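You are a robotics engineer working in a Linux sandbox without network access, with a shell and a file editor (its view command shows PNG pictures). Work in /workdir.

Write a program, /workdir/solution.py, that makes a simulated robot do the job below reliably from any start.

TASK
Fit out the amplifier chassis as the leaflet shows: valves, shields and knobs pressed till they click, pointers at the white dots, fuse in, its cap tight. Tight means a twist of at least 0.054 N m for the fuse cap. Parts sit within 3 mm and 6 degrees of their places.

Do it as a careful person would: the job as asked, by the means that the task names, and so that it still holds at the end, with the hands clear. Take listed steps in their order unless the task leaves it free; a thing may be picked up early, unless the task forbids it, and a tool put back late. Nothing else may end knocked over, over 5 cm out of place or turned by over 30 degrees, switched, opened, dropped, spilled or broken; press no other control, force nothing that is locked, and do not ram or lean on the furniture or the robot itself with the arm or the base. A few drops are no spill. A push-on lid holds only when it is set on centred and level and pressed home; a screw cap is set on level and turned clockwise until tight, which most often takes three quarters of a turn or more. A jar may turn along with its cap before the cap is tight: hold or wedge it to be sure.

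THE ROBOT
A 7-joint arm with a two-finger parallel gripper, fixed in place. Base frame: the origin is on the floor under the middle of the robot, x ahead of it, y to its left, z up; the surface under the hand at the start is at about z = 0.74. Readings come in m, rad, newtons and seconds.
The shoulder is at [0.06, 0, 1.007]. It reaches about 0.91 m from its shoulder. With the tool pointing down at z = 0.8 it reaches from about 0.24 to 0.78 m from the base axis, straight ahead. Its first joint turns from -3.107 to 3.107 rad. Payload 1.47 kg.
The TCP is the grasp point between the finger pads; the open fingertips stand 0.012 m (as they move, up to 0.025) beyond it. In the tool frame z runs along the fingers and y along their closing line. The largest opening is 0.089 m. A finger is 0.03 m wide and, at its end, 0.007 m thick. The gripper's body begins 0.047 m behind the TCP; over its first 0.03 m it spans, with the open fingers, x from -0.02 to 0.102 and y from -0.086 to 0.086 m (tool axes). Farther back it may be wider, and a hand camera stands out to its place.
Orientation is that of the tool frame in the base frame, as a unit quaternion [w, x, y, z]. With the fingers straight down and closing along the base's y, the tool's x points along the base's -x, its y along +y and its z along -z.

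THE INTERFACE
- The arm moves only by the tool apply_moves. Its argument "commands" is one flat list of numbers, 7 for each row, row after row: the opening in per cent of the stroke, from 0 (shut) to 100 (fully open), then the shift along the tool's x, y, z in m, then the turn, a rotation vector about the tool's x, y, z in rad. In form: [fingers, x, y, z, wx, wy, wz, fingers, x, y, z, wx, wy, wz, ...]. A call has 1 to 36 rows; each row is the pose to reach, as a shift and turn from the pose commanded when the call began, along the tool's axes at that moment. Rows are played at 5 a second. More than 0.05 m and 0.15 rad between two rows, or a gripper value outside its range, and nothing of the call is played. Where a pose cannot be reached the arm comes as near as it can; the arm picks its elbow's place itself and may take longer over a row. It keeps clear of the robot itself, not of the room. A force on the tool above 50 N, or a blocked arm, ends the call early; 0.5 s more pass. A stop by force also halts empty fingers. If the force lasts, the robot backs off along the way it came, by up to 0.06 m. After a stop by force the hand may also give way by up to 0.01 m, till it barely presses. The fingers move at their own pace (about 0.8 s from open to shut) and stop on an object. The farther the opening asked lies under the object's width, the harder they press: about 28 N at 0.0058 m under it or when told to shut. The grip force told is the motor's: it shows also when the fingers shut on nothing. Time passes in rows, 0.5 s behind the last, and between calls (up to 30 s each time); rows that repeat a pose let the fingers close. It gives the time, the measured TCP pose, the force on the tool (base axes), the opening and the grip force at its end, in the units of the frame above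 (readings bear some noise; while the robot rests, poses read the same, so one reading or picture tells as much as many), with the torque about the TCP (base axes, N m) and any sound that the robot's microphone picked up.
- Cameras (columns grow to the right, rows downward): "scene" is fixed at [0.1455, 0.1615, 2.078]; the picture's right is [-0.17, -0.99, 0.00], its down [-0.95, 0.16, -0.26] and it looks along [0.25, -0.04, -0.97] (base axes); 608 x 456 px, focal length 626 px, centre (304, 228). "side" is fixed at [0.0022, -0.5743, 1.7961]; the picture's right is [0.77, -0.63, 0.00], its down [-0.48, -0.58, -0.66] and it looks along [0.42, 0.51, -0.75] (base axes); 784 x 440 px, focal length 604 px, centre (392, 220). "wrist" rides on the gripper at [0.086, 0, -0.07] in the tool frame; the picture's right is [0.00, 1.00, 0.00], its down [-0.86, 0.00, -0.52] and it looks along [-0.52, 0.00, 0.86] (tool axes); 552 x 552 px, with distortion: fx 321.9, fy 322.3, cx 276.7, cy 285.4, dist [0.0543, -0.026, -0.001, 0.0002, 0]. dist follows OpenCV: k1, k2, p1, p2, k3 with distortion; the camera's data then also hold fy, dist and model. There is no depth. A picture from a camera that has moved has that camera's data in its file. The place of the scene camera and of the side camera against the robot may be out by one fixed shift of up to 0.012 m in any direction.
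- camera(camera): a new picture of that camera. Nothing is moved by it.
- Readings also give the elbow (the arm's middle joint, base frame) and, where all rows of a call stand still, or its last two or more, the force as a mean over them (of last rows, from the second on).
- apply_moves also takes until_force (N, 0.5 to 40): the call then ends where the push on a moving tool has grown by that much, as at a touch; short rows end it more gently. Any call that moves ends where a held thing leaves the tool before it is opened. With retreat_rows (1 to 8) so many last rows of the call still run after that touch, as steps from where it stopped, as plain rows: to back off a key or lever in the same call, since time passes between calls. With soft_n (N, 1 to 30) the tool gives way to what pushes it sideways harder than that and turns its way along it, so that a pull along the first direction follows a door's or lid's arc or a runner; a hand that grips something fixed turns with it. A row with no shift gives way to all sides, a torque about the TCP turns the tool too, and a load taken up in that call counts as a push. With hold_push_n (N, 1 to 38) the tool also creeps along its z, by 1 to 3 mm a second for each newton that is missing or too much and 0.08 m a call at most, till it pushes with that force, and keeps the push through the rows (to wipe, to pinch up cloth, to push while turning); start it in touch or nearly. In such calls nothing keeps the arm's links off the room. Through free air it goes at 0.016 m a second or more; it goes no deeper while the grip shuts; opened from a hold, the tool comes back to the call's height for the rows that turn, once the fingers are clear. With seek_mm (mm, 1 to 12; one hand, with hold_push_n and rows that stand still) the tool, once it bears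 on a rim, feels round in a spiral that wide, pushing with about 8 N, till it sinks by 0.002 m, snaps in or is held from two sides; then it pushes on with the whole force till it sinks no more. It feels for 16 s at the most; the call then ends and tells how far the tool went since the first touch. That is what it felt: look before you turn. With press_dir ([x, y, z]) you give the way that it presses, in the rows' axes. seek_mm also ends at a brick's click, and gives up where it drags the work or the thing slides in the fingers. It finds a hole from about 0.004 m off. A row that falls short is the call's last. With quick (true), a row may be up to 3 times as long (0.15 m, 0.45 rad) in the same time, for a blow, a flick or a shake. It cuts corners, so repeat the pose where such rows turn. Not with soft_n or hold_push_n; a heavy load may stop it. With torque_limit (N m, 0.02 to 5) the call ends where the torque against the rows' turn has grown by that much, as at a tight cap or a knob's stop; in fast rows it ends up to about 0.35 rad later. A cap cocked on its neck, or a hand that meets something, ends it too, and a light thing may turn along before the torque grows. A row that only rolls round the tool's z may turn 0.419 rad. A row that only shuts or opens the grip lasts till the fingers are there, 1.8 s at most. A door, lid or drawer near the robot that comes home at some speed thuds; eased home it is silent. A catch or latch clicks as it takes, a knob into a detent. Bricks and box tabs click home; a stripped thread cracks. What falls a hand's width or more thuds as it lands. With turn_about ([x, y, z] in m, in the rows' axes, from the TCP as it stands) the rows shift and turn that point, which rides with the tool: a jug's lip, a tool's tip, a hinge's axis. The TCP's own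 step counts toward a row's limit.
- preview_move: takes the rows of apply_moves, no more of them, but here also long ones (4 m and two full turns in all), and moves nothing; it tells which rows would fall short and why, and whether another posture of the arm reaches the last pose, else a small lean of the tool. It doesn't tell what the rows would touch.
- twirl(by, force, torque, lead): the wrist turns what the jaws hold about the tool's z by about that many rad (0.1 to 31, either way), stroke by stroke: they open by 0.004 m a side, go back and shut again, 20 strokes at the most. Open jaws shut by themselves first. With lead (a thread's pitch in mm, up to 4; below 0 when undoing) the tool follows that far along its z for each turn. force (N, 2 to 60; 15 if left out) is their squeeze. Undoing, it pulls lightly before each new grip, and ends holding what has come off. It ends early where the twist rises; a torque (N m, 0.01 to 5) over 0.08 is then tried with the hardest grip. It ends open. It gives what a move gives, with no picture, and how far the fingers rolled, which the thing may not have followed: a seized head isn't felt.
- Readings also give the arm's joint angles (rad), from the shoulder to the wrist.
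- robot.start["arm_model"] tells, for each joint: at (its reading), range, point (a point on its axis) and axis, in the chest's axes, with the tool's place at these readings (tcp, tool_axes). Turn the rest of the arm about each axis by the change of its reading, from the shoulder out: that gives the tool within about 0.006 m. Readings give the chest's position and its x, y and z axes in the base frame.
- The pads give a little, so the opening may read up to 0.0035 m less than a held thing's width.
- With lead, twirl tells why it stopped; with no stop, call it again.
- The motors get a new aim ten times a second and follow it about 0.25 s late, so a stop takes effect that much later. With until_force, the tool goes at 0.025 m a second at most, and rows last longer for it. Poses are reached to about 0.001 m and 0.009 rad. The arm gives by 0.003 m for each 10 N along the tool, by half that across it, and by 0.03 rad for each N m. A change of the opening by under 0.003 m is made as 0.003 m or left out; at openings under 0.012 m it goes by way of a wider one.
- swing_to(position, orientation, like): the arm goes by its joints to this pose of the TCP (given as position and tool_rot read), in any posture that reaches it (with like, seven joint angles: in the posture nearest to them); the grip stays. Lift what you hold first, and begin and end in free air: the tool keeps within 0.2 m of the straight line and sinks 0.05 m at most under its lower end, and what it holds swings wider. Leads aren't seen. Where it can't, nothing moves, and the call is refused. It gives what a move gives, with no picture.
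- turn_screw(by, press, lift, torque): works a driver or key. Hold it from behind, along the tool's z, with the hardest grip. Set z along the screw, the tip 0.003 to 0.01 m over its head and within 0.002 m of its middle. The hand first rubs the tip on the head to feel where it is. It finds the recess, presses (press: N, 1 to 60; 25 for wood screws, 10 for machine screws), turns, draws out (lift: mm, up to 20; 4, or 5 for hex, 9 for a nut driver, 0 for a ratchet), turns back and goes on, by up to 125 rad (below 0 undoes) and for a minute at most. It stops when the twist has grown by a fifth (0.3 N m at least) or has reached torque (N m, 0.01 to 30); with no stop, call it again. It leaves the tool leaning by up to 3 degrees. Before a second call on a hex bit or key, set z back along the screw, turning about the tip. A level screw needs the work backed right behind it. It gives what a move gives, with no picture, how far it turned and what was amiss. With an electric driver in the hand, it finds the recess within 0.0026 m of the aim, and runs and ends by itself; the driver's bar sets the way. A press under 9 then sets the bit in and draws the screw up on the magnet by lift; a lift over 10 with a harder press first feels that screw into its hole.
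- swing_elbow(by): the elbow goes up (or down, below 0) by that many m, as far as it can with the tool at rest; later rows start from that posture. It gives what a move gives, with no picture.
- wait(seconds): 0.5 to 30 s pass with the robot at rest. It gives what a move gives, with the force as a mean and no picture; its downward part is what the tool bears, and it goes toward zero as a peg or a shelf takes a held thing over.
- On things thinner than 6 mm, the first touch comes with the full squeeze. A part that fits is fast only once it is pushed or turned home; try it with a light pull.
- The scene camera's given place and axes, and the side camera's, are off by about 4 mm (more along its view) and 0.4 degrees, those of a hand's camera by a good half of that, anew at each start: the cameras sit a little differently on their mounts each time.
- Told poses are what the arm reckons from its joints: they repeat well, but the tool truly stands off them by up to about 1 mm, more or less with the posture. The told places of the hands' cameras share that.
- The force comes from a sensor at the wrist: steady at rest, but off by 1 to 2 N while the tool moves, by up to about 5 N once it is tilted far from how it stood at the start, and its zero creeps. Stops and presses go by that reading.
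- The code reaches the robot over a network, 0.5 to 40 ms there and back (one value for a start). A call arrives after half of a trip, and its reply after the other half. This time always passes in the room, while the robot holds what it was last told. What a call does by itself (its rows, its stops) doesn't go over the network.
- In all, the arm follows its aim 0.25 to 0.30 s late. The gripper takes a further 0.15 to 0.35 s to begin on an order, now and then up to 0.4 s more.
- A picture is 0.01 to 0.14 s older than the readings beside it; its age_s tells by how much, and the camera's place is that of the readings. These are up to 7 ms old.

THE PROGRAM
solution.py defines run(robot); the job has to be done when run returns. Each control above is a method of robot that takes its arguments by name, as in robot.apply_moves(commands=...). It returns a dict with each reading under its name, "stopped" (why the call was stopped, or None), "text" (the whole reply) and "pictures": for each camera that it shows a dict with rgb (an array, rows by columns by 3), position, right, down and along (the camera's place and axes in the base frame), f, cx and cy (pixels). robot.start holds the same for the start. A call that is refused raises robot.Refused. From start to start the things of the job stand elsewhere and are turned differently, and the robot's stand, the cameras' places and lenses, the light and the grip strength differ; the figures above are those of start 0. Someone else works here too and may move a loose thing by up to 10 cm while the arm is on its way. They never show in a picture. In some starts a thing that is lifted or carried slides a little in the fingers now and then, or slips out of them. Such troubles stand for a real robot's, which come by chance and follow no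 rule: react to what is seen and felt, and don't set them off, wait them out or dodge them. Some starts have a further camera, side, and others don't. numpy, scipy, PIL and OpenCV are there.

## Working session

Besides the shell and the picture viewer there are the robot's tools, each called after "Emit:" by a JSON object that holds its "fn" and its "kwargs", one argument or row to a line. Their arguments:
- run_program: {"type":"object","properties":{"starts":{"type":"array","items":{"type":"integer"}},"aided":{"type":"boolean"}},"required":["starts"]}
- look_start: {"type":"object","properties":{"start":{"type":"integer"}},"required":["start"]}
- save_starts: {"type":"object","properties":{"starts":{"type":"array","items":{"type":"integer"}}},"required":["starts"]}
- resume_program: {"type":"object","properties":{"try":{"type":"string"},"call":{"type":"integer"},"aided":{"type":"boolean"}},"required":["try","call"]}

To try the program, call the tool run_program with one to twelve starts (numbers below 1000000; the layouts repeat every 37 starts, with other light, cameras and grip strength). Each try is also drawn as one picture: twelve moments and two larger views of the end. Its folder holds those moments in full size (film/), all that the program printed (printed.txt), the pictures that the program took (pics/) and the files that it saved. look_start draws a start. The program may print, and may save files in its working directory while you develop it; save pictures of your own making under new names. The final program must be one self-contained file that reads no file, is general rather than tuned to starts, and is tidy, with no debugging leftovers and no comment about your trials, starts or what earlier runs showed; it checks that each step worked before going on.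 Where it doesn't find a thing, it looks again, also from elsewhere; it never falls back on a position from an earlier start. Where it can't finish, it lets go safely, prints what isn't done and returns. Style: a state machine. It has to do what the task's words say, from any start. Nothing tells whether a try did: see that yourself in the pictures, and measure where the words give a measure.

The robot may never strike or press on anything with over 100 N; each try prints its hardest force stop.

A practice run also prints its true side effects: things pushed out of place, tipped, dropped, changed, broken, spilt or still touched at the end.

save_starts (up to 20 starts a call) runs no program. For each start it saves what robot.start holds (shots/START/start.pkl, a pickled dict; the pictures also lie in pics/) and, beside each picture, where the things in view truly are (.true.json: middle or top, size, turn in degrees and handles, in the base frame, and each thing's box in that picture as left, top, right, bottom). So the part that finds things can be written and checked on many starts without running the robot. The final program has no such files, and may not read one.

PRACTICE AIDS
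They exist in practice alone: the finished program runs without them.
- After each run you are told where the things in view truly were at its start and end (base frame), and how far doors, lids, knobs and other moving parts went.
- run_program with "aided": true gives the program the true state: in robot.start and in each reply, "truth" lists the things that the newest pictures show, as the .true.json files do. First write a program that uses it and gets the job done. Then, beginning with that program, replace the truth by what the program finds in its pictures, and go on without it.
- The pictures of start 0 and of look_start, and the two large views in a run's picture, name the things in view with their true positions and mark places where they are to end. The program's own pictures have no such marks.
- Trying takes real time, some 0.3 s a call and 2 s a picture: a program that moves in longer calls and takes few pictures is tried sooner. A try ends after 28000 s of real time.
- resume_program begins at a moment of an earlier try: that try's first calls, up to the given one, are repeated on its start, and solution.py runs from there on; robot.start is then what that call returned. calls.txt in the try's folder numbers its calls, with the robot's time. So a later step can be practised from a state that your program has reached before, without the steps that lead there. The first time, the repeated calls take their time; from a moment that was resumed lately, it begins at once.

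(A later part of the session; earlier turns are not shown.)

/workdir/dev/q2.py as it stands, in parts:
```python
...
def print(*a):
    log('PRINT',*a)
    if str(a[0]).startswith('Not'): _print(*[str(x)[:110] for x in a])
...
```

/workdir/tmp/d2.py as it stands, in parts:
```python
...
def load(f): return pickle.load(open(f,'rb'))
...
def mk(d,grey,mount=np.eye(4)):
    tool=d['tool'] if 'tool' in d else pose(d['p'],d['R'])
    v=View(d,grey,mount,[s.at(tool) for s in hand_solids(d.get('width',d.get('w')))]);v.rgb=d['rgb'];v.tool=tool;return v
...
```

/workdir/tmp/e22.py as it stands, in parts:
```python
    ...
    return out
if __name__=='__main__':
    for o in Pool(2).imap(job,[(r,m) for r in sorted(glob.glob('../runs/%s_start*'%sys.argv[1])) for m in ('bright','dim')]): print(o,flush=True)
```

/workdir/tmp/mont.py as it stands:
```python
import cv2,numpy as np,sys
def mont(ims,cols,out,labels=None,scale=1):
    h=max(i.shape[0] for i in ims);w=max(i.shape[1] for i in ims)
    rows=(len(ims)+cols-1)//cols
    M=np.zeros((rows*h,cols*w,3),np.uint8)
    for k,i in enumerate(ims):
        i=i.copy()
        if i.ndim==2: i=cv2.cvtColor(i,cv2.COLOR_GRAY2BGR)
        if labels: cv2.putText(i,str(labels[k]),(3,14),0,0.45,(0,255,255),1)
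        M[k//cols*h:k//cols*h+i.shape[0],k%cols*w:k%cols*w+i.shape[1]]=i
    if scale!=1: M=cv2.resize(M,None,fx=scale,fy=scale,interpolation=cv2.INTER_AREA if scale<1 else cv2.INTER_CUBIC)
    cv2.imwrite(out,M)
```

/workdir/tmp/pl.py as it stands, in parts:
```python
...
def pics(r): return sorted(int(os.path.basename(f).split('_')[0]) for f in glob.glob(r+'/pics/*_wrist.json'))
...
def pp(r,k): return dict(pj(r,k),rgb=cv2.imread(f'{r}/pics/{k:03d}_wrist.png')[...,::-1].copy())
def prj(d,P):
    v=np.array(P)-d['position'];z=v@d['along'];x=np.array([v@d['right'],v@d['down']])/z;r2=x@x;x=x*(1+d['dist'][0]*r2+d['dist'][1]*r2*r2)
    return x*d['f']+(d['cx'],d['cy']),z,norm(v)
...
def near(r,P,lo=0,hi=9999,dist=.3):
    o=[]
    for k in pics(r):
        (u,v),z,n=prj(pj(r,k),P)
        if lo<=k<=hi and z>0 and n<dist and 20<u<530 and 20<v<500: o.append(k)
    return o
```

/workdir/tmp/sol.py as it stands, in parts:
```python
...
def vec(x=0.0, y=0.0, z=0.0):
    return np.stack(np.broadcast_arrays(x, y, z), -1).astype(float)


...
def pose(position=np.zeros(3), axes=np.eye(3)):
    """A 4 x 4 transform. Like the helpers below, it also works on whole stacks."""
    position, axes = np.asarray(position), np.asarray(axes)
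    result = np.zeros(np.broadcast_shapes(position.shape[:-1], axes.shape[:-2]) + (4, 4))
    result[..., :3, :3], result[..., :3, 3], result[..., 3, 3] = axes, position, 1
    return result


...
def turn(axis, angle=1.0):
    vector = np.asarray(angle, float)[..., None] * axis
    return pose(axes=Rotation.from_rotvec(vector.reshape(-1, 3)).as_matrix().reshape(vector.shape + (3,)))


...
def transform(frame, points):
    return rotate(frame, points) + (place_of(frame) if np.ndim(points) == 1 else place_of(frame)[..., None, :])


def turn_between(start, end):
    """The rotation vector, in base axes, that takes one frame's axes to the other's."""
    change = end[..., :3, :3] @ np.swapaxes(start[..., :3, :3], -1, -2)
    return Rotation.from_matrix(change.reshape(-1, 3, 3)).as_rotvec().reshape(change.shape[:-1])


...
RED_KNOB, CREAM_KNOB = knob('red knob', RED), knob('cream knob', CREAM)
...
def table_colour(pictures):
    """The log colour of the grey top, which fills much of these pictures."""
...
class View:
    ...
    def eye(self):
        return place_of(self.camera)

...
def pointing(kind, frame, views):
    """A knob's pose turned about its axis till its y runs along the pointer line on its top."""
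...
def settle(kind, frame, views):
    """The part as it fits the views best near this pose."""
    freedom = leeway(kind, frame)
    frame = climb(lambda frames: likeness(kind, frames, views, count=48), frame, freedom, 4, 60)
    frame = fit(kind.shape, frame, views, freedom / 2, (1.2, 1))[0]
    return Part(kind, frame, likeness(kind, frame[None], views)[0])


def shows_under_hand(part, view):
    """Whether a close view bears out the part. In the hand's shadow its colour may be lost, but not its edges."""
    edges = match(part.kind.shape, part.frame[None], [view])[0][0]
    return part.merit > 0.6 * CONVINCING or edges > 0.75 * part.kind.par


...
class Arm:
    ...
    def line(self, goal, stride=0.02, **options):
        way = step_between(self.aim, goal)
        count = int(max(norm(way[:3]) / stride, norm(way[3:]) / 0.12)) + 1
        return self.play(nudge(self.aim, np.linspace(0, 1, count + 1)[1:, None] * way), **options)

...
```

```bash
cd /workdir && sed -n '1,147p;225,400p' src/i_job.py
```

```text
# ------------------------------------------------------------------------------------- the job

ATTEMPTS = 16  # The troubles after which a step is given up.
HOPS = sorted(itertools.product(range(-3, 4), range(-1, 2)), key=lambda hop: np.hypot(hop[0], 1.6 * hop[1]))


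class State(Enum):
    SURVEY = auto()
    CHOOSE = auto()
    INSPECT = auto()
    SEARCH = auto()
    SHOVE = auto()
    PICK = auto()
    SET_DOWN = auto()
    INSERT = auto()
    ALIGN = auto()
    PRESS = auto()
    SCREW = auto()
    RECOVER = auto()
    WITHDRAW = auto()
    DONE = auto()


def backed_off(tool, height):
    """The tool pose raised by that much, in the plane of its pads."""
    closing = axis_of(tool, 1)
    up = Z - closing * closing[2]
    return pose(up * height / up[2]) @ tool


class Job:
    """The state machine. Each state is the method of its name, which returns the next state."""

    def __init__(self, robot):
        self.robot, self.eyes = robot, Observer(robot)
        self.arm, self.world, self.planner = self.eyes.arm, self.eyes.world, self.eyes.planner
        self.steps, self.troubles, self.surveyed = list(LEAFLET_STEPS), 0, False
        self.part = self.plan = self.grip = None
        self.views = []

    @property
    def kind(self):
        return self.steps[0][0]

    @property
    def seat(self):
        return self.steps[0][1]

    @property
    def fastening(self):
        """The state that follows once the part is set in."""
        return State.SCREW if self.kind is CAP else State.ALIGN if self.kind in KNOBS else State.PRESS

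    def run(self):
        state = State.SURVEY
        while state is not State.DONE and self.troubles < ATTEMPTS + 3:
            if self.troubles >= ATTEMPTS:
                state = State.WITHDRAW
            try:
                state = getattr(self, state.name.lower())()
            except (Trouble, ValueError, self.robot.Refused) as trouble:
                print(f'{state.name.lower()}: {trouble}')
                self.troubles += 1
                self.surveyed &= not isinstance(trouble, Rearranged)
                state = State.RECOVER
        for kind, seat in self.steps:
            print(f'Not done: the {kind.name} at {seat}.')

    # The states.

    def survey(self):
        self.part, self.surveyed = None, False
        self.eyes.survey(span=0.8 + 0.1 * (self.troubles % 3))
        self.eyes.comb(place_of(self.world.fixtures[CHASSIS]))
        self.surveyed = True
        return State.CHOOSE

    def choose(self):
        """Takes up the leaflet's next step, with the part for it that is farthest on."""
        if not self.steps:
            return State.WITHDRAW
        parts = [part for part in self.world.parts if part.kind is self.kind and part.stage < Stage.HOME]
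        if not parts:
            self.troubles += ATTEMPTS // 5
            raise Rearranged(f'no {self.kind.name} was found')
        self.part = max(parts, key=lambda part: (part.stage, self.world.gap(CHASSIS, part.middle) < 0, part.upright,
                                                 -norm(part.middle)))
        return State.INSPECT

    def inspect(self):
        """Makes sure of the part's pose and plans its next move."""
        self.views = self.eyes.inspect(self.part)
        if not self.views:
            print(f'The {self.kind.name} is not where it was; looking for it.')
            self.world.refuted.append(self.part)
            return State.SEARCH
        if self.part.stage >= Stage.STOOD_UP and not self.part.upright:
            self.part.stage = Stage.LOOSE
            raise Trouble(f'the {self.kind.name} is not upright')
        if self.part.stage >= Stage.SET_IN:
            return self.fastening
        self.plan = self.planner.transfer(self.part, self.seat)
        return State.PICK if self.plan and len(self.planner.failed) < 3 else State.SHOVE

    def search(self):
        """Looks for a part that has moved: around its last place first, then farther and farther off."""
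        self.world.parts.remove(self.part)
        place, self.part = self.part.middle, None
        self.troubles += 1
        self.eyes.search(place)
        self.eyes.comb(place)
        return State.CHOOSE

    def shove(self):
        """Drags a part that is too closely hemmed in to be gripped out into the open."""
        arm, self.planner.failed = self.arm, []
        start, end, outcome = self.planner.shove(self.part)
        self.eyes.approach(shift(z=0.01) @ start, opening=0)
        if not arm.feel(shift(z=-0.006) @ start, 2.5, 0.002):
            raise Trouble(f'the fingers did not meet the {self.kind.name}')
        arm.line(end @ inverse(start) @ arm.aim, 0.003, hold_push_n=3)
        arm.aim, self.part.frame = arm.tool, outcome
        arm.rise(0.008, 0.002)
        return State.SEARCH

    def pick(self):
        arm, part, grip = self.arm, self.part, self.plan.grip
        height, opening = self.way_out(self.plan.pick) + 0.012, self.planner.widest(self.plan.pick, grip, part)
        self.planner.failed.append(self.plan.pick)
        self.eyes.approach(backed_off(self.plan.pick, height), opening=opening)
        tool = self.last_look() @ self.plan.pick
        for goal, stride in ((backed_off(tool, height - 0.016), 0.02), (tool, 0.004)):
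            if arm.feel(goal, 4, stride):
                if arm.tool[2, 3] > tool[2, 3] + 2.5 * MM:
                    raise Trouble(f'the fingers met something on their way to the {self.kind.name}')
                arm.rise(MM)
        arm.jaws(grip.width - 0.007)
        if abs(arm.width - grip.width + MM) > 3.5 * MM:
            arm.jaws(opening)
            raise Trouble(f'the fingers did not get a proper hold of the {self.kind.name}')
        off = step_between(grip.frame, inverse(arm.tool) @ tool @ grip.frame)
        self.grip = replace(grip, frame=nudge(grip.frame, off * (1, 0, 1, 0, 1, 0)))
        if self.is_fast(0.03, 8):
            self.let_go(part.stage)
            raise Trouble(f'the {self.kind.name} is stuck')
        self.planner.failed.pop()
        return State.INSERT if self.plan.goal.stage is Stage.SET_IN else State.SET_DOWN
    def screw(self):
        """Screws the cap down in strokes short enough for the hand to keep clear of the valves."""
        arm, width = self.arm, 2 * CAP.radius
        self.touch_top()
        tools, costs = self.planner.upright_hand(self.world.seat(self.seat, DESCENTS[CAP].home + 13), width, self.part)
        free = np.tile(costs < costs.min() + 1.5, 2)[::-1]
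        runs = [np.argmin(np.append(free[k:k + 13], False)) for k in range(len(tools))]
        start, stroke = tools[::-1][np.argmax(runs)], max(max(runs) - 1, 2) * 2 * np.pi / len(tools)
        self.eyes.approach(start, opening=width + 0.008)
        for _ in range(int(22 / stroke)):
            stopped = arm.perform('twirl', by=stroke, force=20, torque=0.1, lead=1.5)
            arm.opening = arm.width
            if stopped:
                break
            arm.line(start)
        arm.rise(0.035, 0.008)
        if not stopped or 'torque asked' not in stopped:
            raise Trouble('the fuse cap did not get tight')
        self.touch_top()
        arm.rise(0.012)
        if self.height_of(self.part.frame) > DESCENTS[CAP].home + 2:
            raise Trouble('the fuse cap jammed before it was down')
        return self.next_step()

    def recover(self):
        """Frees the hand safely, and looks again: at the part first, at everything if troubles go on."""
        if self.grip and self.arm.holding:
            self.plan = self.planner.way_to_let_go(self.part, self.grip)
            return State.SET_DOWN
        if self.grip:
            self.part.frame, self.grip = pose(self.world.ground(place_of(self.arm.tool))), None
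            return State.SEARCH
        if self.arm.holding:
            self.arm.jaws(self.arm.width + 0.012)
        return State.INSPECT if self.part and self.surveyed and self.troubles % 4 else State.SURVEY

    def withdraw(self):
        """Sets down whatever is still held, and takes the hand clear of the work."""
        arm = self.arm
        if self.grip and arm.holding:
            arm.feel(shift(z=self.world.table - arm.aim[2, 3]) @ arm.aim)
            self.let_go(Stage.LOOSE)
        bearing = arm.kinematics.bearing(place_of(arm.tool))
        self.eyes.travel(arm.kinematics.from_polar([bearing, 0.4, TABLE + 0.3, 0, 0, 0]), OPEN)
        return State.DONE

    # What the states share.

    def next_step(self):
        self.part.frame, self.part.stage = self.world.seat(self.seat, DESCENTS[self.kind].home), Stage.HOME
        print(f'Done: the {self.kind.name} at {self.seat}.')
        self.steps, self.part, self.troubles = self.steps[1:], None, 0
        self.planner.failed, self.world.refuted, self.arm.sounds = [], [], ''
        return State.CHOOSE

    def height_of(self, frame):
        return (frame[2, 3] - self.world.seat(self.seat)[2, 3]) / MM

    def way_out(self, tool):
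        """How far the tool must rise from this pose for the fingertips to be clear of the part."""
        top = -lowest(DOWN @ self.part.frame, part_points(self.kind))
        return top + 0.01 - lowest(tool, hand_points(0.02)[hand_points(0.02)[:, 2] > 0])

    def last_look(self):
        """Checks from just above that the part is still there, and returns the last correction to its pose."""
        part, view = self.part, self.eyes.glance(self.part)
        if view.find(self.kind.shape.marks(part.frame[None], view.eye, 48)[0])[2].mean() < 0.8:
            return np.eye(4)
        seen = settle(self.kind, part.frame, [view])
        moved = norm(np.cross(seen.middle - part.middle, unit(part.middle - view.eye)))
        if not shows_under_hand(seen, view) or moved > 4 * MM:
            raise Trouble(f'the {self.kind.name} is not where it was seen')
        before = part.frame
        part.frame = fit(self.kind.shape, before, self.views + [view], leeway(self.kind, before) / 2, (2, 1.2, 1))[0]
        return part.frame @ inverse(before)

    def carry(self, frame):
        """Brings the held part to that pose. A small slide in the jaws is made up for by touch afterward."""
        held = self.grip.frame
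        self.eyes.approach(frame @ inverse(held), load=transform(held, part_points(self.kind)))
        if not self.arm.holding:
            raise Trouble(f'the {self.kind.name} has slipped out of the fingers')

    def check_chassis(self):
        """Corrects the chassis's pose by a close view of it, past the held part."""
        world, held = self.world, Part(self.kind, self.arm.tool @ self.grip.frame)
        view = self.eyes.view(self.eyes.picture()).shade(world.solids(self.part) + held.solids)
        freedom = freedoms(MM, 0.3 * MM, 0, 0.005)
        world.move_chassis(fit(CHASSIS, world.fixtures[CHASSIS], [view], freedom, (4, 2, 1.2, 1))[0])
        world.check_furniture([view])

    def let_go(self, stage):
        arm, part = self.arm, self.part
        part.frame, part.stage = arm.tool @ self.grip.frame, stage
        arm.jaws(self.planner.widest(arm.tool, self.grip, part))
        self.grip = None
        arm.line(backed_off(arm.aim, self.way_out(arm.aim) + 0.012), 0.008)

    def is_fast(self, height, force):
        """Lifts the held part by that height, unless it resists with that force and goes on resisting."""
        arm, start, before = self.arm, self.arm.aim, self.arm.force[2]
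        for _ in range(3):
            if not arm.feel(backed_off(start, height), force, height / 4):
                return False
            if arm.force[2] < before - force / 2:
                break
        arm.line(start, 0.004)
        return True

    def sinks(self, unloaded):
        """Whether the held part sinks under a light push, as it does in its seat but not on the rim.

        A valve is then pushed on, giving way to the side, till its socket holds it upright.
        """
        arm = self.arm
        tool, touched = arm.aim.copy(), arm.tool[2, 3]
        for force in (12, 14, 16, 16) if self.kind in VALVES else (12,):
            self.push(tool, force)
            tool[:2, 3] = (place_of(arm.tool) + 0.3 * MM * (arm.force - unloaded))[:2]
            sunk = touched - arm.tool[2, 3] > 0.8 * MM
            if not sunk or 'snap' in arm.sounds:
                break
        self.push(tool, 0)
        return sunk or 'snap' in arm.sounds

    def push(self, tool, force):
        """Bears straight down along the tool pose's plumb line with about that force, allowing for the arm's give."""
        arm = self.arm
        give = arm.kinematics.give(arm.joints) @ (-force * Z)
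        try:
            arm.line(pose(give + Z * (arm.tool[2, 3] - tool[2, 3])) @ tool, 0.003)
        except Trouble:
            if 'snap' not in arm.sounds:
                raise

    def hover(self, height, width, opening):
        """Brings the hand upright over the seat. Returns its pose with the fingertips at that height and width."""
        arm = self.arm
        tools, costs = self.planner.upright_hand(self.world.seat(self.seat, height), width, self.part)
        tool = tools[np.argmin(costs + 0.3 * norm(turn_between(arm.aim, tools)))]
        if norm(step_between(arm.aim, tool) * (5, 5, 0, 1, 1, 1)) > 0.11:
            self.eyes.approach(shift(z=0.03) @ tool, opening=opening)
        arm.jaws(opening)
        return tool

    def touch_top(self):
        """Sets the shut fingertips on the part to feel how deep it sits. Returns their pose for when it is home."""
        arm, descent = self.arm, DESCENTS[self.kind]
        home = self.hover(descent.home + self.kind.length / MM, 0, 0)
        if not (arm.feel(shift(z=0.016) @ home, GUARD) or arm.feel(shift(z=-0.006) @ home, 2.5, 0.002)):
            self.part.stage = Stage.LOOSE
            raise Trouble(f'the {self.kind.name} is not in its seat')
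        height = descent.home + (arm.tool[2, 3] - home[2, 3]) / MM
        self.part.frame = self.world.seat(self.seat, height)
        if height > descent.entered + 1.5:
            self.part.stage = Stage.STOOD_UP
            raise Trouble(f'the {self.kind.name} sits on the rim')
        return home


def run(robot):
    Job(robot).run()
```

```bash
cd /workdir && sed -n '79,170p' src/g_grip.py; sed -n '12,44p' src/h_eyes.py; sed -n '73,104p' src/f_plan.py; sed -n '100,160p' src/e_arm.py
```

```text
class GripPlanner(Planner):
    """Finds the grip that takes a part to its seat, or else one step nearer to standing upright."""

    def __init__(self, kinematics, world):
        super().__init__(kinematics, world)
        self.failed = []

    def strain(self, frames, widths, solids, slope=0.45):
        """The cost of each tool pose, from how near the hand comes to things and the arm to its limits."""
        cost = np.full(len(frames), np.inf)
        corners = np.concatenate([solid.corners() for width in widths for solid in hand_solids(width)])
        floor = lowest(frames, corners) - self.world.table
        alive = np.flatnonzero((frames[:, 2, 2] < -0.42) & (abs(frames[:, 2, 1]) < slope) & (floor > 0.5 * MM))
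        for points, far in ((corners, MM), (np.concatenate([hand_points(widths[-1]), corners]), 0.012)):
            room = np.vstack([gaps(frames[alive], points, solids, far), floor[alive]])
            alive, room = alive[room.min(0) > 0.5 * MM], room[:, room.min(0) > 0.5 * MM]
        if len(alive):
            ease = np.min([self.ease(frames[alive]), self.ease(self.above(frames[alive], corners)),
                           self.kinematics.solve(shift(z=0.07) @ frames[alive])[1] + 0.2], 0)
            risk = (8 * np.exp(-room / (1.5 * MM)) + ramp(room, 0.012, 0)).sum(0)
            for tool in self.failed:
                risk += 5 * ramp(norm(step_between(tool, frames[alive]) * (1, 1, 1, 0.04, 0.04, 0)), 0.02, 0.005)
            cost[alive] = np.where(ease > 0.1, risk + 2 * (1 - ease) + 4 * abs(frames[alive, 2, 1]), np.inf)
        return cost

    def tool_costs(self, frames, grips, solids, slope=0.45):
        """Tool poses and their costs, by grip, by pose of the part, and by spin about its axis."""
        tools = frames[:, None] @ SPINS @ inverse(np.array([grip.frame for grip in grips]))[:, None, None]
        costs = self.strain(tools.reshape(-1, 4, 4), (grips[0].width, grips[0].gape), solids, slope)
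        return tools, costs.reshape(tools.shape[:3])

    def completed(self, grip, picks, pick_costs, goal, solids):
        """The best transfer to a goal that begins with one of these picks."""
        puts, costs = (column[0] for column in self.tool_costs(goal.frames, [grip], solids, 0.21))
        costs += grip.cost + goal.costs[:, None] + (pick_costs if goal.keyed else pick_costs.min())
        where, spin = np.unravel_index(costs.argmin(), costs.shape)
        return Transfer(grip, picks[spin if goal.keyed else pick_costs.argmin()], puts[where, spin], goal, costs.min())

    def transfer(self, part, seat):
        """The cheapest transfer that brings the part on toward its seat, or None."""
        solids, best = self.world.solids(part), Transfer(None, None, None, None, np.inf)
        rests = [goal for goal in self.resting_goals(part)[0 if part.kind.stands else 1:] if goal.stage > part.stage]
        for goal in [self.seat_goal(part, seat)] + rests:
            queue = [grip for grip in grips_for(part.kind) if grip.slant < goal.slant + 0.01]
            while queue and queue[0].cost + goal.costs.min() < best.cost:
                grips = [grip for grip in queue[:24] if grip.width == queue[0].width]
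                queue = [grip for grip in queue[:24] if grip.width != queue[0].width] + queue[24:]
                picks, pick_costs = self.tool_costs(levelled(part.frame)[None], grips, solids)
                for grip, pick, pick_cost in zip(grips, picks[:, 0], pick_costs[:, 0]):
                    if grip.cost + pick_cost.min() + goal.costs.min() < best.cost - 0.05:
                        plan = self.completed(grip, pick, pick_cost, goal, solids)
                        best = plan if plan.cost < best.cost else best
        return best if best.grip else None

    def way_to_let_go(self, part, grip):
        """The transfer that sets a part down as it is held."""
        plan = min((self.completed(grip, [None], np.zeros(1), goal, self.world.solids(part))
                    for goal in self.resting_goals(part)), key=lambda plan: plan.cost)
        if plan.cost == np.inf:
            raise Trouble(f'no way to set the {part.kind.name} down')
        return plan

    def free_spot(self, without=None):
        """A bare place on the table, the headings toward which the hand can best lean there, and their costs."""
        bare, solids, headings = self.world.bare, self.world.solids(without), round_about(16)
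        reach = norm((bare - self.kinematics.shoulder)[:, :2])
        places, reach = bare[abs(reach - 0.44) < 0.17], reach[abs(reach - 0.44) < 0.17]
        around = cKDTree(bare).query_ball_point(places, 0.11, return_length=True) / (np.pi * 11 ** 2)
        room = np.min([solid.distance(places) for solid in solids], 0)
        costs = 20 * (1 - around) + 3 * ramp(room, 0.12, 0.05) + 3 * ramp(reach, 0.5, 0.6)
        best = np.argsort(costs)[:400:8]
        if not len(best):
            raise Trouble('no free place on the table')
        leans = turn(Y, np.radians([60, 35])) @ DOWN @ turn(Z, [0, np.pi]) @ shift(z=-0.055)
        tools = pose(places[best])[:, None, None] @ turn(Z, headings)[:, None] @ leans
        strains = np.minimum(self.strain(tools.reshape(-1, 4, 4), [0.07], solids), 9).reshape(tools.shape[:3]).sum(2)
        spot = np.argmin(costs[best] + np.sort(strains)[:, :6].mean(1))
        return places[best[spot]], headings[np.argsort(strains[spot])[:6]], np.sort(strains[spot])[:6]

    def seat_goal(self, part, seat):
        descent = DESCENTS[part.kind]
        return Goal(Stage.SET_IN, self.world.seat(seat, descent.lowest)[None], np.zeros(1), np.radians(descent.slant),
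                    keyed=part.kind in KNOBS)

    def resting_goals(self, part):
        """Standing and lying at a free spot."""
        (spot, headings, strains), drops = self.free_spot(part), np.array([0, 2, 4, 6])
        stand = Goal(Stage.STOOD_UP, pose(spot + vec(z=drops * MM)), 3 + 0.1 * drops ** 2, np.radians(60))
        lie = Goal(Stage.LAID_OUT, lying(part.kind, spot + vec(z=drops[:2] * MM), headings),
                   7 + np.add.outer(0.3 * drops[:2], 0.5 * (strains - strains[0])).ravel())
        return [stand, lie]

        self.mount, self.grey = np.eye(4), None

    def travel(self, goal, opening=None, load=np.zeros((0, 3), np.float32)):
        """Goes straight up, then across to the pose above the goal, setting the jaws on the way if told to."""
        arm = self.arm
        opening = arm.opening if opening is None else opening
        points = np.concatenate([hand_points(arm.width), hand_points(opening), load])
        raised = self.planner.above(arm.aim, points)
        if raised[2, 3] > arm.aim[2, 3] + 0.005:
            arm.line(raised, 0.03)
        self.raise_elbow(points)
        arm.opening = opening
        arm.play(self.planner.route(raised, arm.joints[6], self.planner.above(goal, points), points))
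        arm.trim()
        self.raise_elbow(points)

    def approach(self, goal, **options):
        self.travel(goal, **options)
        if self.arm.feel(goal, GUARD, 0.02):
            raise Trouble('the hand met something on its way down')
        self.arm.trim()

    def raise_elbow(self, points):
        """The elbow wanders as the tool moves; this brings it back to where the planner has it, if the robot can."""
        arm = self.arm
        joints, ease = (column[0] for column in arm.kinematics.solve(arm.tool[None]))
        if ease > 0 and abs(joints - arm.joints).max() > 0.4:
            swept = arm.kinematics.chain(np.linspace(arm.joints, joints, 5))[2]
            if clearance(swept, points, self.world.solids()).min() > 0.012:
                with contextlib.suppress(self.robot.Refused):
                    arm.perform('swing_to', position=arm.reply['position'], orientation=arm.reply['tool_rot'],
                                like=joints.tolist())

        return ease * ramp(self.world.overhang(outline).max(1), -0.01, -0.05) * (self.arm_room(joints) > MARGIN)

    def above(self, frames, points):
        """The poses raised till the hand and its load pass over everything but the leaflet."""
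        rise = np.maximum(self.world.table + CRUISE - lowest(frames, points), 0)
        return self.kinematics.within_reach(shift(z=rise) @ frames)

    def route(self, start, wrist, goal, points):
        """Poses that lead from one raised pose to another, round the leaflet if need be."""
        kinematics, solids = self.kinematics, self.world.solids()

        def room(frames):
            return min(clearance(frames, points, solids).min(), self.arm_room(kinematics.solve(frames)[0]).min())

        ends = np.array([kinematics.to_polar(start, wrist),
                         kinematics.to_polar(goal, kinematics.solve(goal[None])[0][0, 6])])
        needed = min(MARGIN, room(np.array([start, goal])) - 2 * MM)
        for height, radius in DETOURS:
            vias = ends.copy()
            vias[:, 1], vias[:, 2] = np.minimum(ends[:, 1], radius), np.maximum(ends[:, 2], self.world.table + height)
            legs = []
            for a, b in itertools.pairwise([ends[0], *vias, ends[1]]):
                fine = kinematics.from_polar(np.linspace(a, b, 21))
                steps = step_between(fine[:-1], fine[1:]) * 20
                count = int(np.ceil(max(norm(steps[:, :3]).max() / 0.04, norm(steps[:, 3:]).max() / 0.14) - 1e-3))
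                legs.append(np.linspace(a, b, count + 1)[1:])
            path = self.above(kinematics.from_polar(np.concatenate(legs + [ends[1:]])), points)
            awkward = self.ease(path) == 0
            if room(path) >= needed and not awkward[np.argmin(awkward):].any():
                return path
        raise NoWay('no clear way for the arm')

    def holding(self):
        return self.squeeze > 6 and self.width > 2.5 * MM

    def perform(self, control, **arguments):
        """Runs one of the robot's own routines, which leave the tool where they see fit."""
        stopped = self.read(getattr(self.robot, control)(**arguments))
        self.aim = self.tool
        return stopped

    def play(self, frames, **options):
        """Takes the tool through these poses. Tells whether a touch, if one is asked for, ended it."""
        for batch in np.array_split(self.kinematics.within_reach(frames), (len(frames) + 19) // 20):
            rows = step_between(np.eye(4), inverse(self.aim) @ batch)
            rows = np.insert(rows, 0, np.clip(100 * self.opening / OPEN, 0, 100), axis=1)
            stopped = self.read(self.robot.apply_moves(commands=rows.ravel().tolist(), **options))
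            if stopped and options and 'as was asked' in stopped:
                way = step_between(self.aim, batch[-1])
                share = dot(place_of(self.tool) - place_of(self.aim), way[:3]) / max(dot(way[:3], way[:3]), 1e-9)
                self.aim = nudge(self.aim, way * np.clip(share, 0, 1))
                return True
            self.aim = batch[-1]
            if stopped or 'out of reach' in self.reply['text']:
                self.aim = self.tool
                raise Trouble(stopped or 'a pose was out of reach')
        return False

    def line(self, goal, stride=0.02, **options):
        way = step_between(self.aim, goal)
        count = int(max(norm(way[:3]) / stride, norm(way[3:]) / 0.12)) + 1
        return self.play(nudge(self.aim, np.linspace(0, 1, count + 1)[1:, None] * way), **options)

    def rise(self, height, stride=0.02):
        self.line(shift(z=height) @ self.aim, stride)

    def feel(self, goal, force=3.0, stride=0.004):
        """Moves toward the goal and tells whether something was touched on the way."""
        return self.line(goal, stride, until_force=force)

    def trim(self):
        """In free air the tool is where it was told to be, but for noise: this keeps the two in step."""
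        self.aim = nudge(self.aim, 0.4 * step_between(self.aim, self.tool))

    def jaws(self, opening):
        self.opening = min(opening, OPEN)
        self.play(np.array([self.aim] * 2))
```

```bash
cd /workdir/tmp && rm -f a.png && cat > f1.py <<'EOF'
import glob,os,json,cv2,numpy as np
r='../runs/027_start240'
cams=[(int(l.split()[0]),float(l.split()[1])) for l in open(r+'/calls.txt') if 'camera' in l]
fs=sorted(glob.glob(r+'/pics/*.png'))
print(len(cams),len(fs),[os.path.basename(f) for f in fs[:6]])
fs=fs[len(fs)-len(cams):]
T=[]
for (c,t),f in zip(cams,fs):
    if 400<t<622:
        d=json.load(open(f[:-4]+'.json'))
        print(c,t,os.path.basename(f),np.round(d['position'],3),np.round(d['along'],2))
        im=cv2.resize(cv2.imread(f),(276,276));cv2.putText(im,f'{c} {t:.0f}s',(2,14),0,.5,(0,255,255),1);T.append(im)
while len(T)%5:T.append(T[0]*0)
cv2.imwrite('a.png',np.vstack([np.hstack(T[i:i+5]) for i in range(0,len(T),5)]))
EOF
python f1.py
```

```text
306 309 ['000_scene.png', '000_side.png', '000_wrist.png', '001_scene.png', '002_wrist.png', '004_wrist.png']
218 407.0 251_wrist.png [0.496 0.388 0.972] [ 0.71 -0.24 -0.67]
220 412.0 253_wrist.png [0.723 0.297 0.988] [-0.49 -0.16 -0.86]
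225 427.9 259_wrist.png [0.679 0.324 0.907] [-0.26  0.1  -0.96]
240 459.9 275_wrist.png [0.668 0.212 0.97 ] [ 0.   -0.75 -0.67]
243 466.3 278_wrist.png [ 0.668 -0.145  0.964] [-0.    0.75 -0.66]
248 478.7 284_wrist.png [0.668 0.035 0.925] [ 0.   -0.48 -0.88]
253 488.2 289_wrist.png [0.668 0.212 0.969] [-0.   -0.75 -0.66]
256 494.6 293_wrist.png [ 0.668 -0.145  0.964] [-0.    0.75 -0.66]
261 509.8 298_wrist.png [0.668 0.13  0.837] [ 0.   -0.87 -0.49]
275 539.5 313_wrist.png [0.757 0.124 1.006] [-0.3  -0.42 -0.86]
277 543.0 315_wrist.png [0.564 0.105 1.004] [ 0.42 -0.31 -0.85]
280 551.6 319_wrist.png [ 0.583 -0.089  1.005] [ 0.31  0.42 -0.85]
282 555.2 321_wrist.png [ 0.778 -0.069  1.004] [-0.42  0.31 -0.85]
284 560.9 323_wrist.png [0.649 0.105 0.964] [-0.   -0.75 -0.66]
287 567.9 326_wrist.png [ 0.605 -0.176  0.964] [ 0.23  0.71 -0.66]
291 579.6 330_wrist.png [ 0.64  -0.169  0.837] [ 0.06  0.87 -0.48]
304 606.0 344_wrist.png [0.758 0.123 1.005] [-0.3  -0.42 -0.86]
306 609.5 346_wrist.png [0.564 0.103 1.004] [ 0.42 -0.3  -0.86]
309 618.1 350_wrist.png [ 0.582 -0.09   1.004] [ 0.3   0.42 -0.85]
311 621.5 352_wrist.png [ 0.777 -0.071  1.004] [-0.42  0.3  -0.86]
```

View /workdir/tmp/a.png

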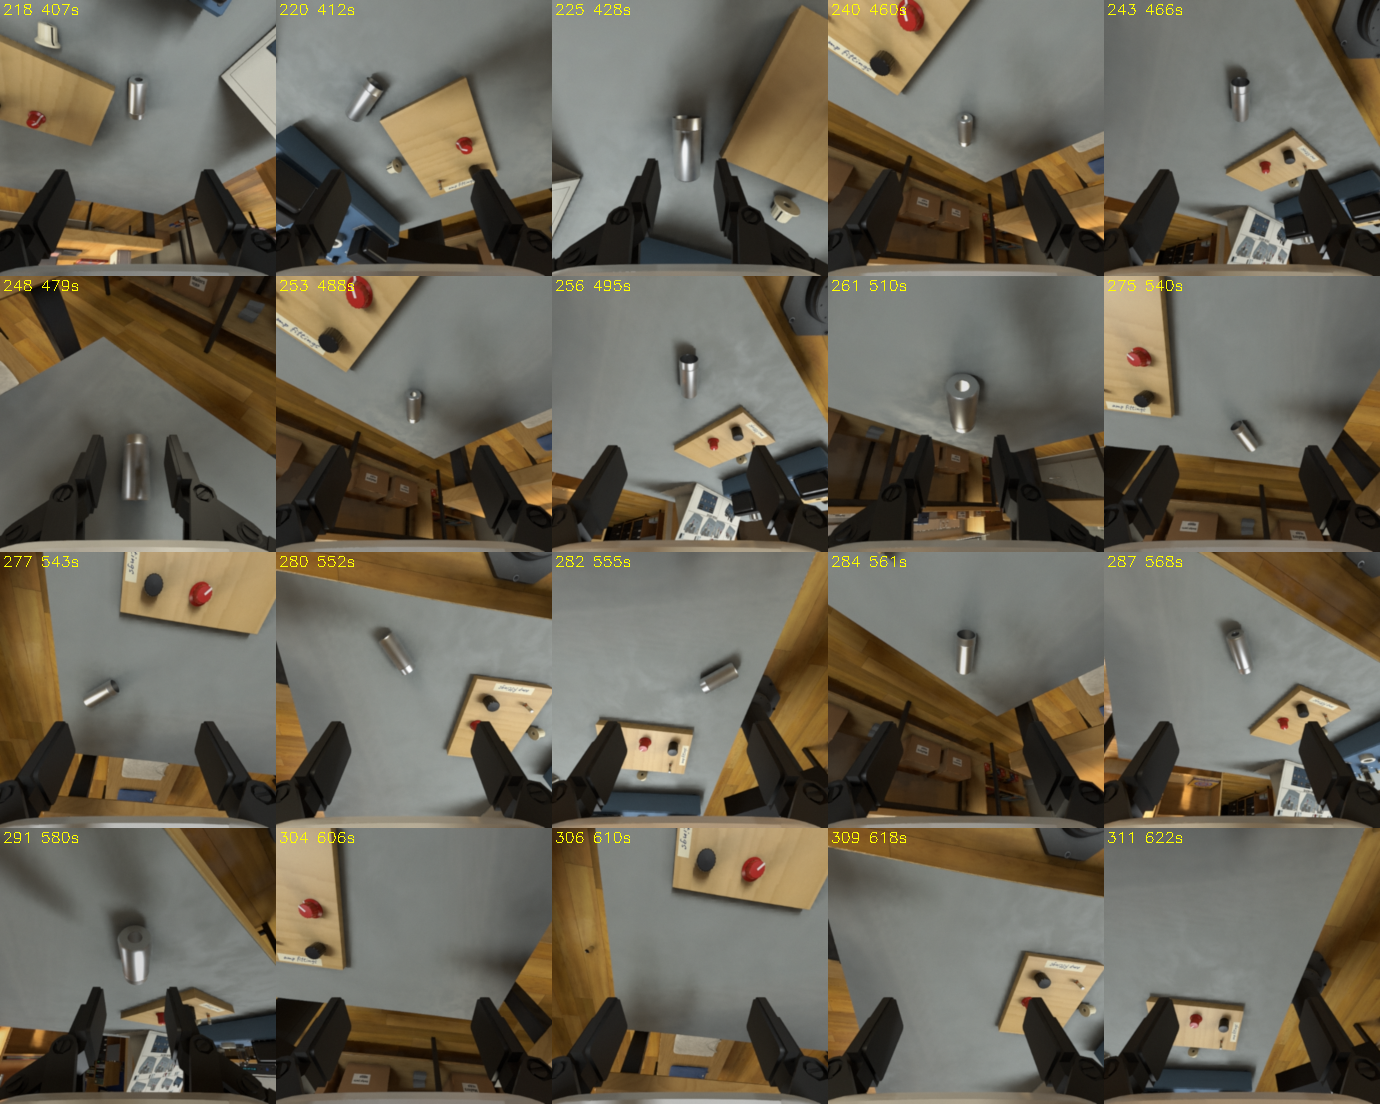

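```bash
cd /workdir && grep -H "left the tool\|slipped" runs/0{1[5-9],2*}_start*/printed.txt | sed 's#runs/##; s#/printed.txt##; s#; the commanded.*##; s#: the held thing left the tool##' | paste -sd'|' | fold -w 220; sed -n '194,205p' src/c_vision.py; sed -n '77,106p' src/d_world.py; grep -n "CRUISE\b" src/*.py; cat tmp/jr.py | head -30
```

```text
016_start16:set_down: stopped in row 3|016_start68:set_down: stopped in row 1|016_start68:set_down: stopped in row 11|016_start68:set_down: stopped in row 5|017_start12:set_down: stopped in row 7|017_start12:set_down: st
opped in row 2|017_start12:set_down: stopped in row 5|017_start12:set_down: stopped in row 8|018_start11:set_down: stopped in row 5|019_start34:set_down: stopped in row 1|022_start213:pick: stopped in row 5|027_start238:
insert: stopped in row 4|027_start240:set_down: stopped in row 4|027_start240:set_down: stopped in row 5
def pointing(kind, frame, views):
    """A knob's pose turned about its axis till its y runs along the pointer line on its top."""
    angles, asides = combinations(round_about(360), np.linspace(-1, 1, 21))
    line = vec(*np.meshgrid((-1.5, -0.6, 0.6, 1.5), np.linspace(0.5, 8.2, 12)), 0) * MM
    tops = frame @ turn(Z, angles) @ shift(asides * MM, 0, kind.length)
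    lights = brightness(transform(tops[:, None], line), axis_of(frame), views)
    stripes = sum(np.nan_to_num(light @ (-1, 1, 1, -1)).mean(1) for light in lights) * (1 if kind is RED_KNOB else -1)
    if np.max(stripes) < 0.3:
        raise Trouble(f'the pointer of the {kind.name} was not seen')
    return frame @ turn(Z, angles[np.argmax(stripes * (1 - 0.02 * asides ** 2))])


def leeway(kind, frame):
    """The ways in which the pose of a resting part may be off: upright, flat on its side, or leaning."""
    slope = abs(tilt_of(frame) - np.radians(kind.rest[0]))
    if slope > 1:
        return freedoms(0.002)
    return about_middle(kind, frame, freedoms(0.002, 0.003, 0.08, 0.1) if slope > 0.1 else freedoms(0.002, spin=0.1))


def settle(kind, frame, views):
    """The part as it fits the views best near this pose."""
    freedom = leeway(kind, frame)
    frame = climb(lambda frames: likeness(kind, frames, views, count=48), frame, freedom, 4, 60)
    frame = fit(kind.shape, frame, views, freedom / 2, (1.2, 1))[0]
    return Part(kind, frame, likeness(kind, frame[None], views)[0])


def shows_under_hand(part, view):
    """Whether a close view bears out the part. In the hand's shadow its colour may be lost, but not its edges."""
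    edges = match(part.kind.shape, part.frame[None], [view])[0][0]
    return part.merit > 0.6 * CONVINCING or edges > 0.75 * part.kind.par


def recognise(kind, frame, views):
    """As settle, but from a rougher pose, in which an open part may also be the wrong way round."""
    starts = [frame] + [end_for_end(kind, frame)] * bool(kind.mouth)
    starts += [climb(lambda frames: likeness(kind, frames, views, 1.5 * MM, 32), start, 2 * leeway(kind, start), 3)
               for start in starts]
    return max((settle(kind, start, views) for start in starts),
               key=lambda guess: guess.merit + mouth_match(kind, guess.frame, views))

src/f_plan.py:6:CRUISE = 0.162  # The height over the table that clears all but the leaflet.
src/f_plan.py:77:        rise = np.maximum(self.world.table + CRUISE - lowest(frames, points), 0)
src/f_plan.py:117:        usable = (lowest(frames, points) > self.world.table + CRUISE) & (abs(roll) < 2.6)
# helpers for job runs
from d2 import *
KIND={k.name:k for k in KN}
def rd(n,i): return f'/workdir/runs/{n:03d}_start{i}'
def snap(r,k,name):
    s=load(f'{r}/w{k:03d}_{name}.pkl');w=World();w.fixtures={FX[n]:f for n,f in s['fix'].items()};w.table=s['table'];w.bare=s['bare'];w.bounds=ConvexHull(np.concatenate([w.bare,grid_around(0,.2,.02)])[:,:2]).equations if len(w.bare) else w.bounds
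    w.parts=[Part(KIND[n],f,0,Stage(st)) for n,f,st,_ in s['parts']];s['part']=next((p for p,q in zip(w.parts,s['parts']) if q[3]),None);s['w']=w;return s
def snaps(r,name): return [int(f.split('/w')[-1][:3]) for f in sorted(glob.glob(f'{r}/w???_{name}.pkl'))]
def vw(r,k,s):
    d=pic(r,k);v=mk(d,s['grey'],s['mount']).shade(s['w'].solids(s['part']));v.truth=d['truth'];v.width=d['width'];return v
```

```bash
cd /workdir/tmp && rm -f a.png && cat > f2.py <<'EOF'
from pl import *
CH={228:(.39,.473,30),229:(.409,.318,-124),230:(.426,.438,-43),231:(.469,.399,-136),232:(.431,.477,-40),233:(.485,0,-90),234:(.377,.322,-154),
235:(.29,.441,-120),236:(.429,.455,-135),237:(.398,.429,-140),238:(.455,.502,-46),239:(.485,0,-90),241:(.361,.33,-119)}
def at(s,x,y,z):
    cx,cy,a=CH[s];a=np.radians(a);return np.array([cx+x*np.cos(a)-y*np.sin(a),cy+x*np.sin(a)+y*np.cos(a),z])
def rd(s): return f'../runs/{26 if s<235 else 27:03d}_start{s}'
if __name__=='__main__':
    T=[]
    for s in CH:
        r=rd(s);P=at(s,.126,-.064,.807);ks=near(r,P,dist=.22);k=ks[-1]
        d=pp(r,k);(u,v),z,n=prj(d,P);im=cv2.resize(cv2.getRectSubPix(d['rgb'],(100,100),(float(u),float(v))),None,fx=2,fy=2,interpolation=cv2.INTER_CUBIC)
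        cv2.putText(im,f'{s}:{k}',(2,12),0,.45,(255,255,0));T.append(im[...,::-1])
    T.append(T[0]*0)
    cv2.imwrite('a.png',np.vstack([np.hstack(T[:7]),np.hstack(T[7:])]))
EOF
python f2.py
```

```text
(no output)
```

View /workdir/tmp/a.png

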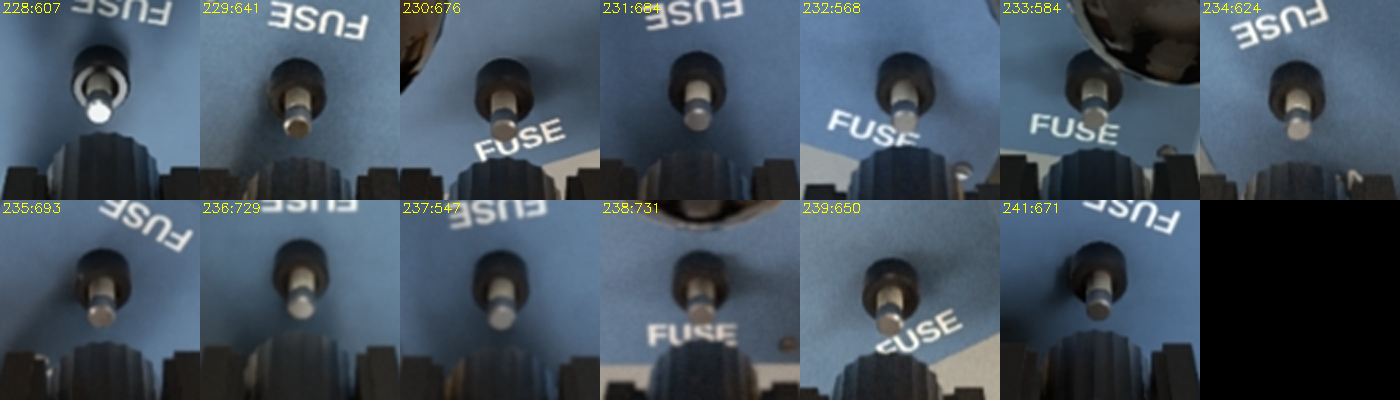

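```bash
cd /workdir/tmp && rm -f a.png && sed -n '1,30p' d2.py | cut -c1-220; cat > f3.py <<'EOF'
from f2 import *
T=[]
for s in CH:
    r=rd(s);a=np.radians(CH[s][2])
    for kind,x in ((RED_KNOB,-.122),(CREAM_KNOB,-.061)):
        P=at(s,x,-.064,.817);out=[]
        for k in near(r,P,dist=.2):
            d=pp(r,k);(u,v),z,n=prj(d,P)
            if abs(u-d['cx'])>12 or not 230<v<380: continue
            grey=table_colour([pp(r,j) for j in pics(r)[:8]]) if not out else grey
            view=mk(d,grey,np.eye(4));seat=pose(at(s,x,-.064,.798))@turn(Z,a)
            seen=settle(kind,seat,[view])
            if not shows_under_hand(seen,view): continue
            try: e=np.degrees(turn_between(seat,pointing(kind,seen.frame,[view]))[2])
            except Trouble: e=np.nan
            out.append(f'{k}:{e:+.1f}')
            if (s,x) in ((236,-.122),(235,-.061),(228,-.122),(239,-.061)):
                im=cv2.resize(cv2.getRectSubPix(d['rgb'],(80,80),(float(u),float(v))),None,fx=2.5,fy=2.5,interpolation=cv2.INTER_CUBIC)
                q=[(prj(d,transform(seen.frame,vec(0,0,kind.length))+t*np.array([-np.sin(a),np.cos(a),0]))[0]-(u,v))*2.5+100 for t in (.011,.016)]
                cv2.line(im,tuple(int(c) for c in q[0]),tuple(int(c) for c in q[1]),(0,255,0),1)
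                cv2.putText(im,f'{s}:{k} {e:+.1f}',(2,12),0,.45,(255,255,0));T.append(im[...,::-1])
        print(s,kind.name,*out)
while len(T)%6:T.append(T[0]*0)
cv2.imwrite('a.png',np.vstack([np.hstack(T[i:i+6]) for i in range(0,len(T),6)]))
EOF
python f3.py
```

```text
from sol import *
import time,sys,pickle,glob
from mont import mont
np.set_printoptions(precision=2,suppress=True,linewidth=220)
S2=[1,2,4,13,14,17,20,21,22,24,25,31,33]
KN={SMALL_VALVE:'small valve',BLACK_VALVE:'black output valve',BROWN_VALVE:'brown rectifier valve',SHIELD:'valve shield',RED_KNOB:'red knob',CREAM_KNOB:'cream knob',FUSE:'amplifier fuse',CAP:'fuse cap'}
FX={'chassis':CHASSIS,'valve block':VALVE_BLOCK,'fittings block':FITTINGS_BLOCK,'leaflet':LEAFLET}
def load(f): return pickle.load(open(f,'rb'))
def run_dir(i): return i if isinstance(i,str) else f'/workdir/runs/{"010" if i==4 else "011"}_start{i}'
def pic(i,k):
    d=load(f'{run_dir(i)}/v{k:03d}.pkl');d['rgb']=cv2.imdecode(d['rgb'],1)[...,::-1];return d
def truth2(i):
    T=[]
    for f in sorted(glob.glob(run_dir(i)+'/v0*.pkl'))[:27]:
        for t in load(f)['truth']:
            if not any(u['name']==t['name'] and np.linalg.norm(np.array(u['centre'])-t['centre'])<.012 for u in T): T.append(t)
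    return T
def mk(d,grey,mount=np.eye(4)):
    tool=d['tool'] if 'tool' in d else pose(d['p'],d['R'])
    v=View(d,grey,mount,[s.at(tool) for s in hand_solids(d.get('width',d.get('w')))]);v.rgb=d['rgb'];v.tool=tool;return v
def err(f,t): return np.r_[(place_of(f)[:2]-t['centre'][:2])*1000,place_of(f)[2]*1000-740,np.degrees(wrap(np.arctan2(f[1,0],f[0,0])-np.radians(t['yaw'])))]
def crop(v,c,r,n=240,things=(),count=96):
    uv=v.project(np.array(c,float))[0];h=r*v.focal[0]/dot(c-v.eye,axis_of(v.camera));sc=n/(2*h)
    im=cv2.warpAffine(np.ascontiguousarray(v.rgb[...,::-1]),np.array([[sc,0,n/2-sc*uv[0]],[0,sc,n/2-sc*uv[1]]]),(n,n),flags=cv2.INTER_CUBIC)
    for shape,frame in things:
        p=shape.marks(frame[None],v.eye,count)[0][0];px,_,ok=v.find(p)
        for a,o in zip((px-uv)*sc+n/2,ok):
            if abs(a).max()<3000: cv2.circle(im,tuple(np.int32(np.round(a))),1,(0,255,0) if o else (0,0,255),-1)
    return imTraceback (most recent call last):
  File "/workdir/tmp/f3.py", line 11, in <module>
    view=mk(d,grey,np.eye(4));seat=pose(at(s,x,-.064,.798))@turn(Z,a)
  File "/workdir/tmp/d2.py", line 19, in mk
    tool=d['tool'] if 'tool' in d else pose(d['p'],d['R'])
                                            ~^^^^^
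KeyError: 'p'
```

View /workdir/tmp/a.png

```text
The path /workdir/tmp/a.png does not exist. Please provide a valid path.
```

```bash
cd /workdir/tmp && sed -i 's/view=mk(d,grey,np.eye(4))/view=View(d,grey)/' f3.py && python f3.py
```

```text
Traceback (most recent call last):
  File "/workdir/tmp/f3.py", line 12, in <module>
    seen=settle(kind,seat,[view])
  File "/workdir/tmp/sol.py", line 754, in settle
    frame = climb(lambda frames: likeness(kind, frames, views, count=48), frame, freedom, 4, 60)
  File "/workdir/tmp/sol.py", line 663, in climb
    frame = frames[np.argmax(merit(frames))]
                             ~~~~~^^^^^^^^
  File "/workdir/tmp/sol.py", line 754, in <lambda>
    frame = climb(lambda frames: likeness(kind, frames, views, count=48), frame, freedom, 4, 60)
                                 ~~~~~~~~^^^^^^^^^^^^^^^^^^^^^^^^^^^^^^^
  File "/workdir/tmp/sol.py", line 724, in likeness
    edges, tones = match(kind.shape, frames, views, blur, count)
                   ~~~~~^^^^^^^^^^^^^^^^^^^^^^^^^^^^^^^^^^^^^^^^
  File "/workdir/tmp/sol.py", line 581, in match
    within[:, batch] += view.tone_match(spots, tones)
                        ~~~~~~~~~~~~~~~^^^^^^^^^^^^^^
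  File "/workdir/tmp/sol.py", line 545, in tone_match
    _, cells, seen = self.find(spots)
                     ~~~~~~~~~^^^^^^^
  File "/workdir/tmp/sol.py", line 542, in find
    return pixels, (rows, columns), distances < self.depths[rows // 2, columns // 2] + 0.006
                                                ~~~~~~~~~~~^^^^^^^^^^^^^^^^^^^^^^^^^
TypeError: 'NoneType' object is not subscriptable
```

View /workdir/tmp/a.png

```text
The path /workdir/tmp/a.png does not exist. Please provide a valid path.
```

```bash
cd /workdir/tmp && sed -i 's/view=View(d,grey)/view=View(d,grey).shade([])/' f3.py && python f3.py 2>&1 | tail -30
```

```text
228 red knob 460:-3.0 477:-2.0
228 cream knob 544:+1.0 557:-1.0
229 red knob 477:-13.0 483:+1.0 498:+1.0
229 cream knob 528:+1.0 542:+1.0
230 red knob 563:+0.0 578:+1.0
230 cream knob 604:+3.0 610:-1.0 629:-1.0
231 red knob 501:-7.0 507:+nan 513:+nan 524:+2.0 543:+2.0
231 cream knob 570:-1.0 589:+0.0
232 red knob 448:+5.0 454:+1.0 475:+1.0
232 cream knob 501:+0.0 521:-1.0
233 red knob 466:-2.0 484:-1.0
233 cream knob 512:+0.0 518:+0.0 538:-1.0
234 red knob 505:-10.0 512:-1.0 532:-1.0
234 cream knob 559:-4.0 565:+0.0 578:-1.0
235 red knob 512:-2.0 532:-2.0
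235 cream knob 601:-2.0 615:-4.0
236 red knob 563:-4.0 582:-7.0
236 cream knob 611:+2.0 630:+2.0
237 red knob 444:-2.0 456:+2.0
237 cream knob 485:+1.0 500:+0.0
238 red knob 621:+2.0 635:+1.0
238 cream knob 663:-10.0 669:+0.0 685:+0.0
239 red knob 534:+1.0 553:+0.0
239 cream knob 585:-2.0 604:-3.0
241 red knob 518:-5.0 524:-1.0 537:-1.0
241 cream knob 564:+0.0 577:+0.0
```

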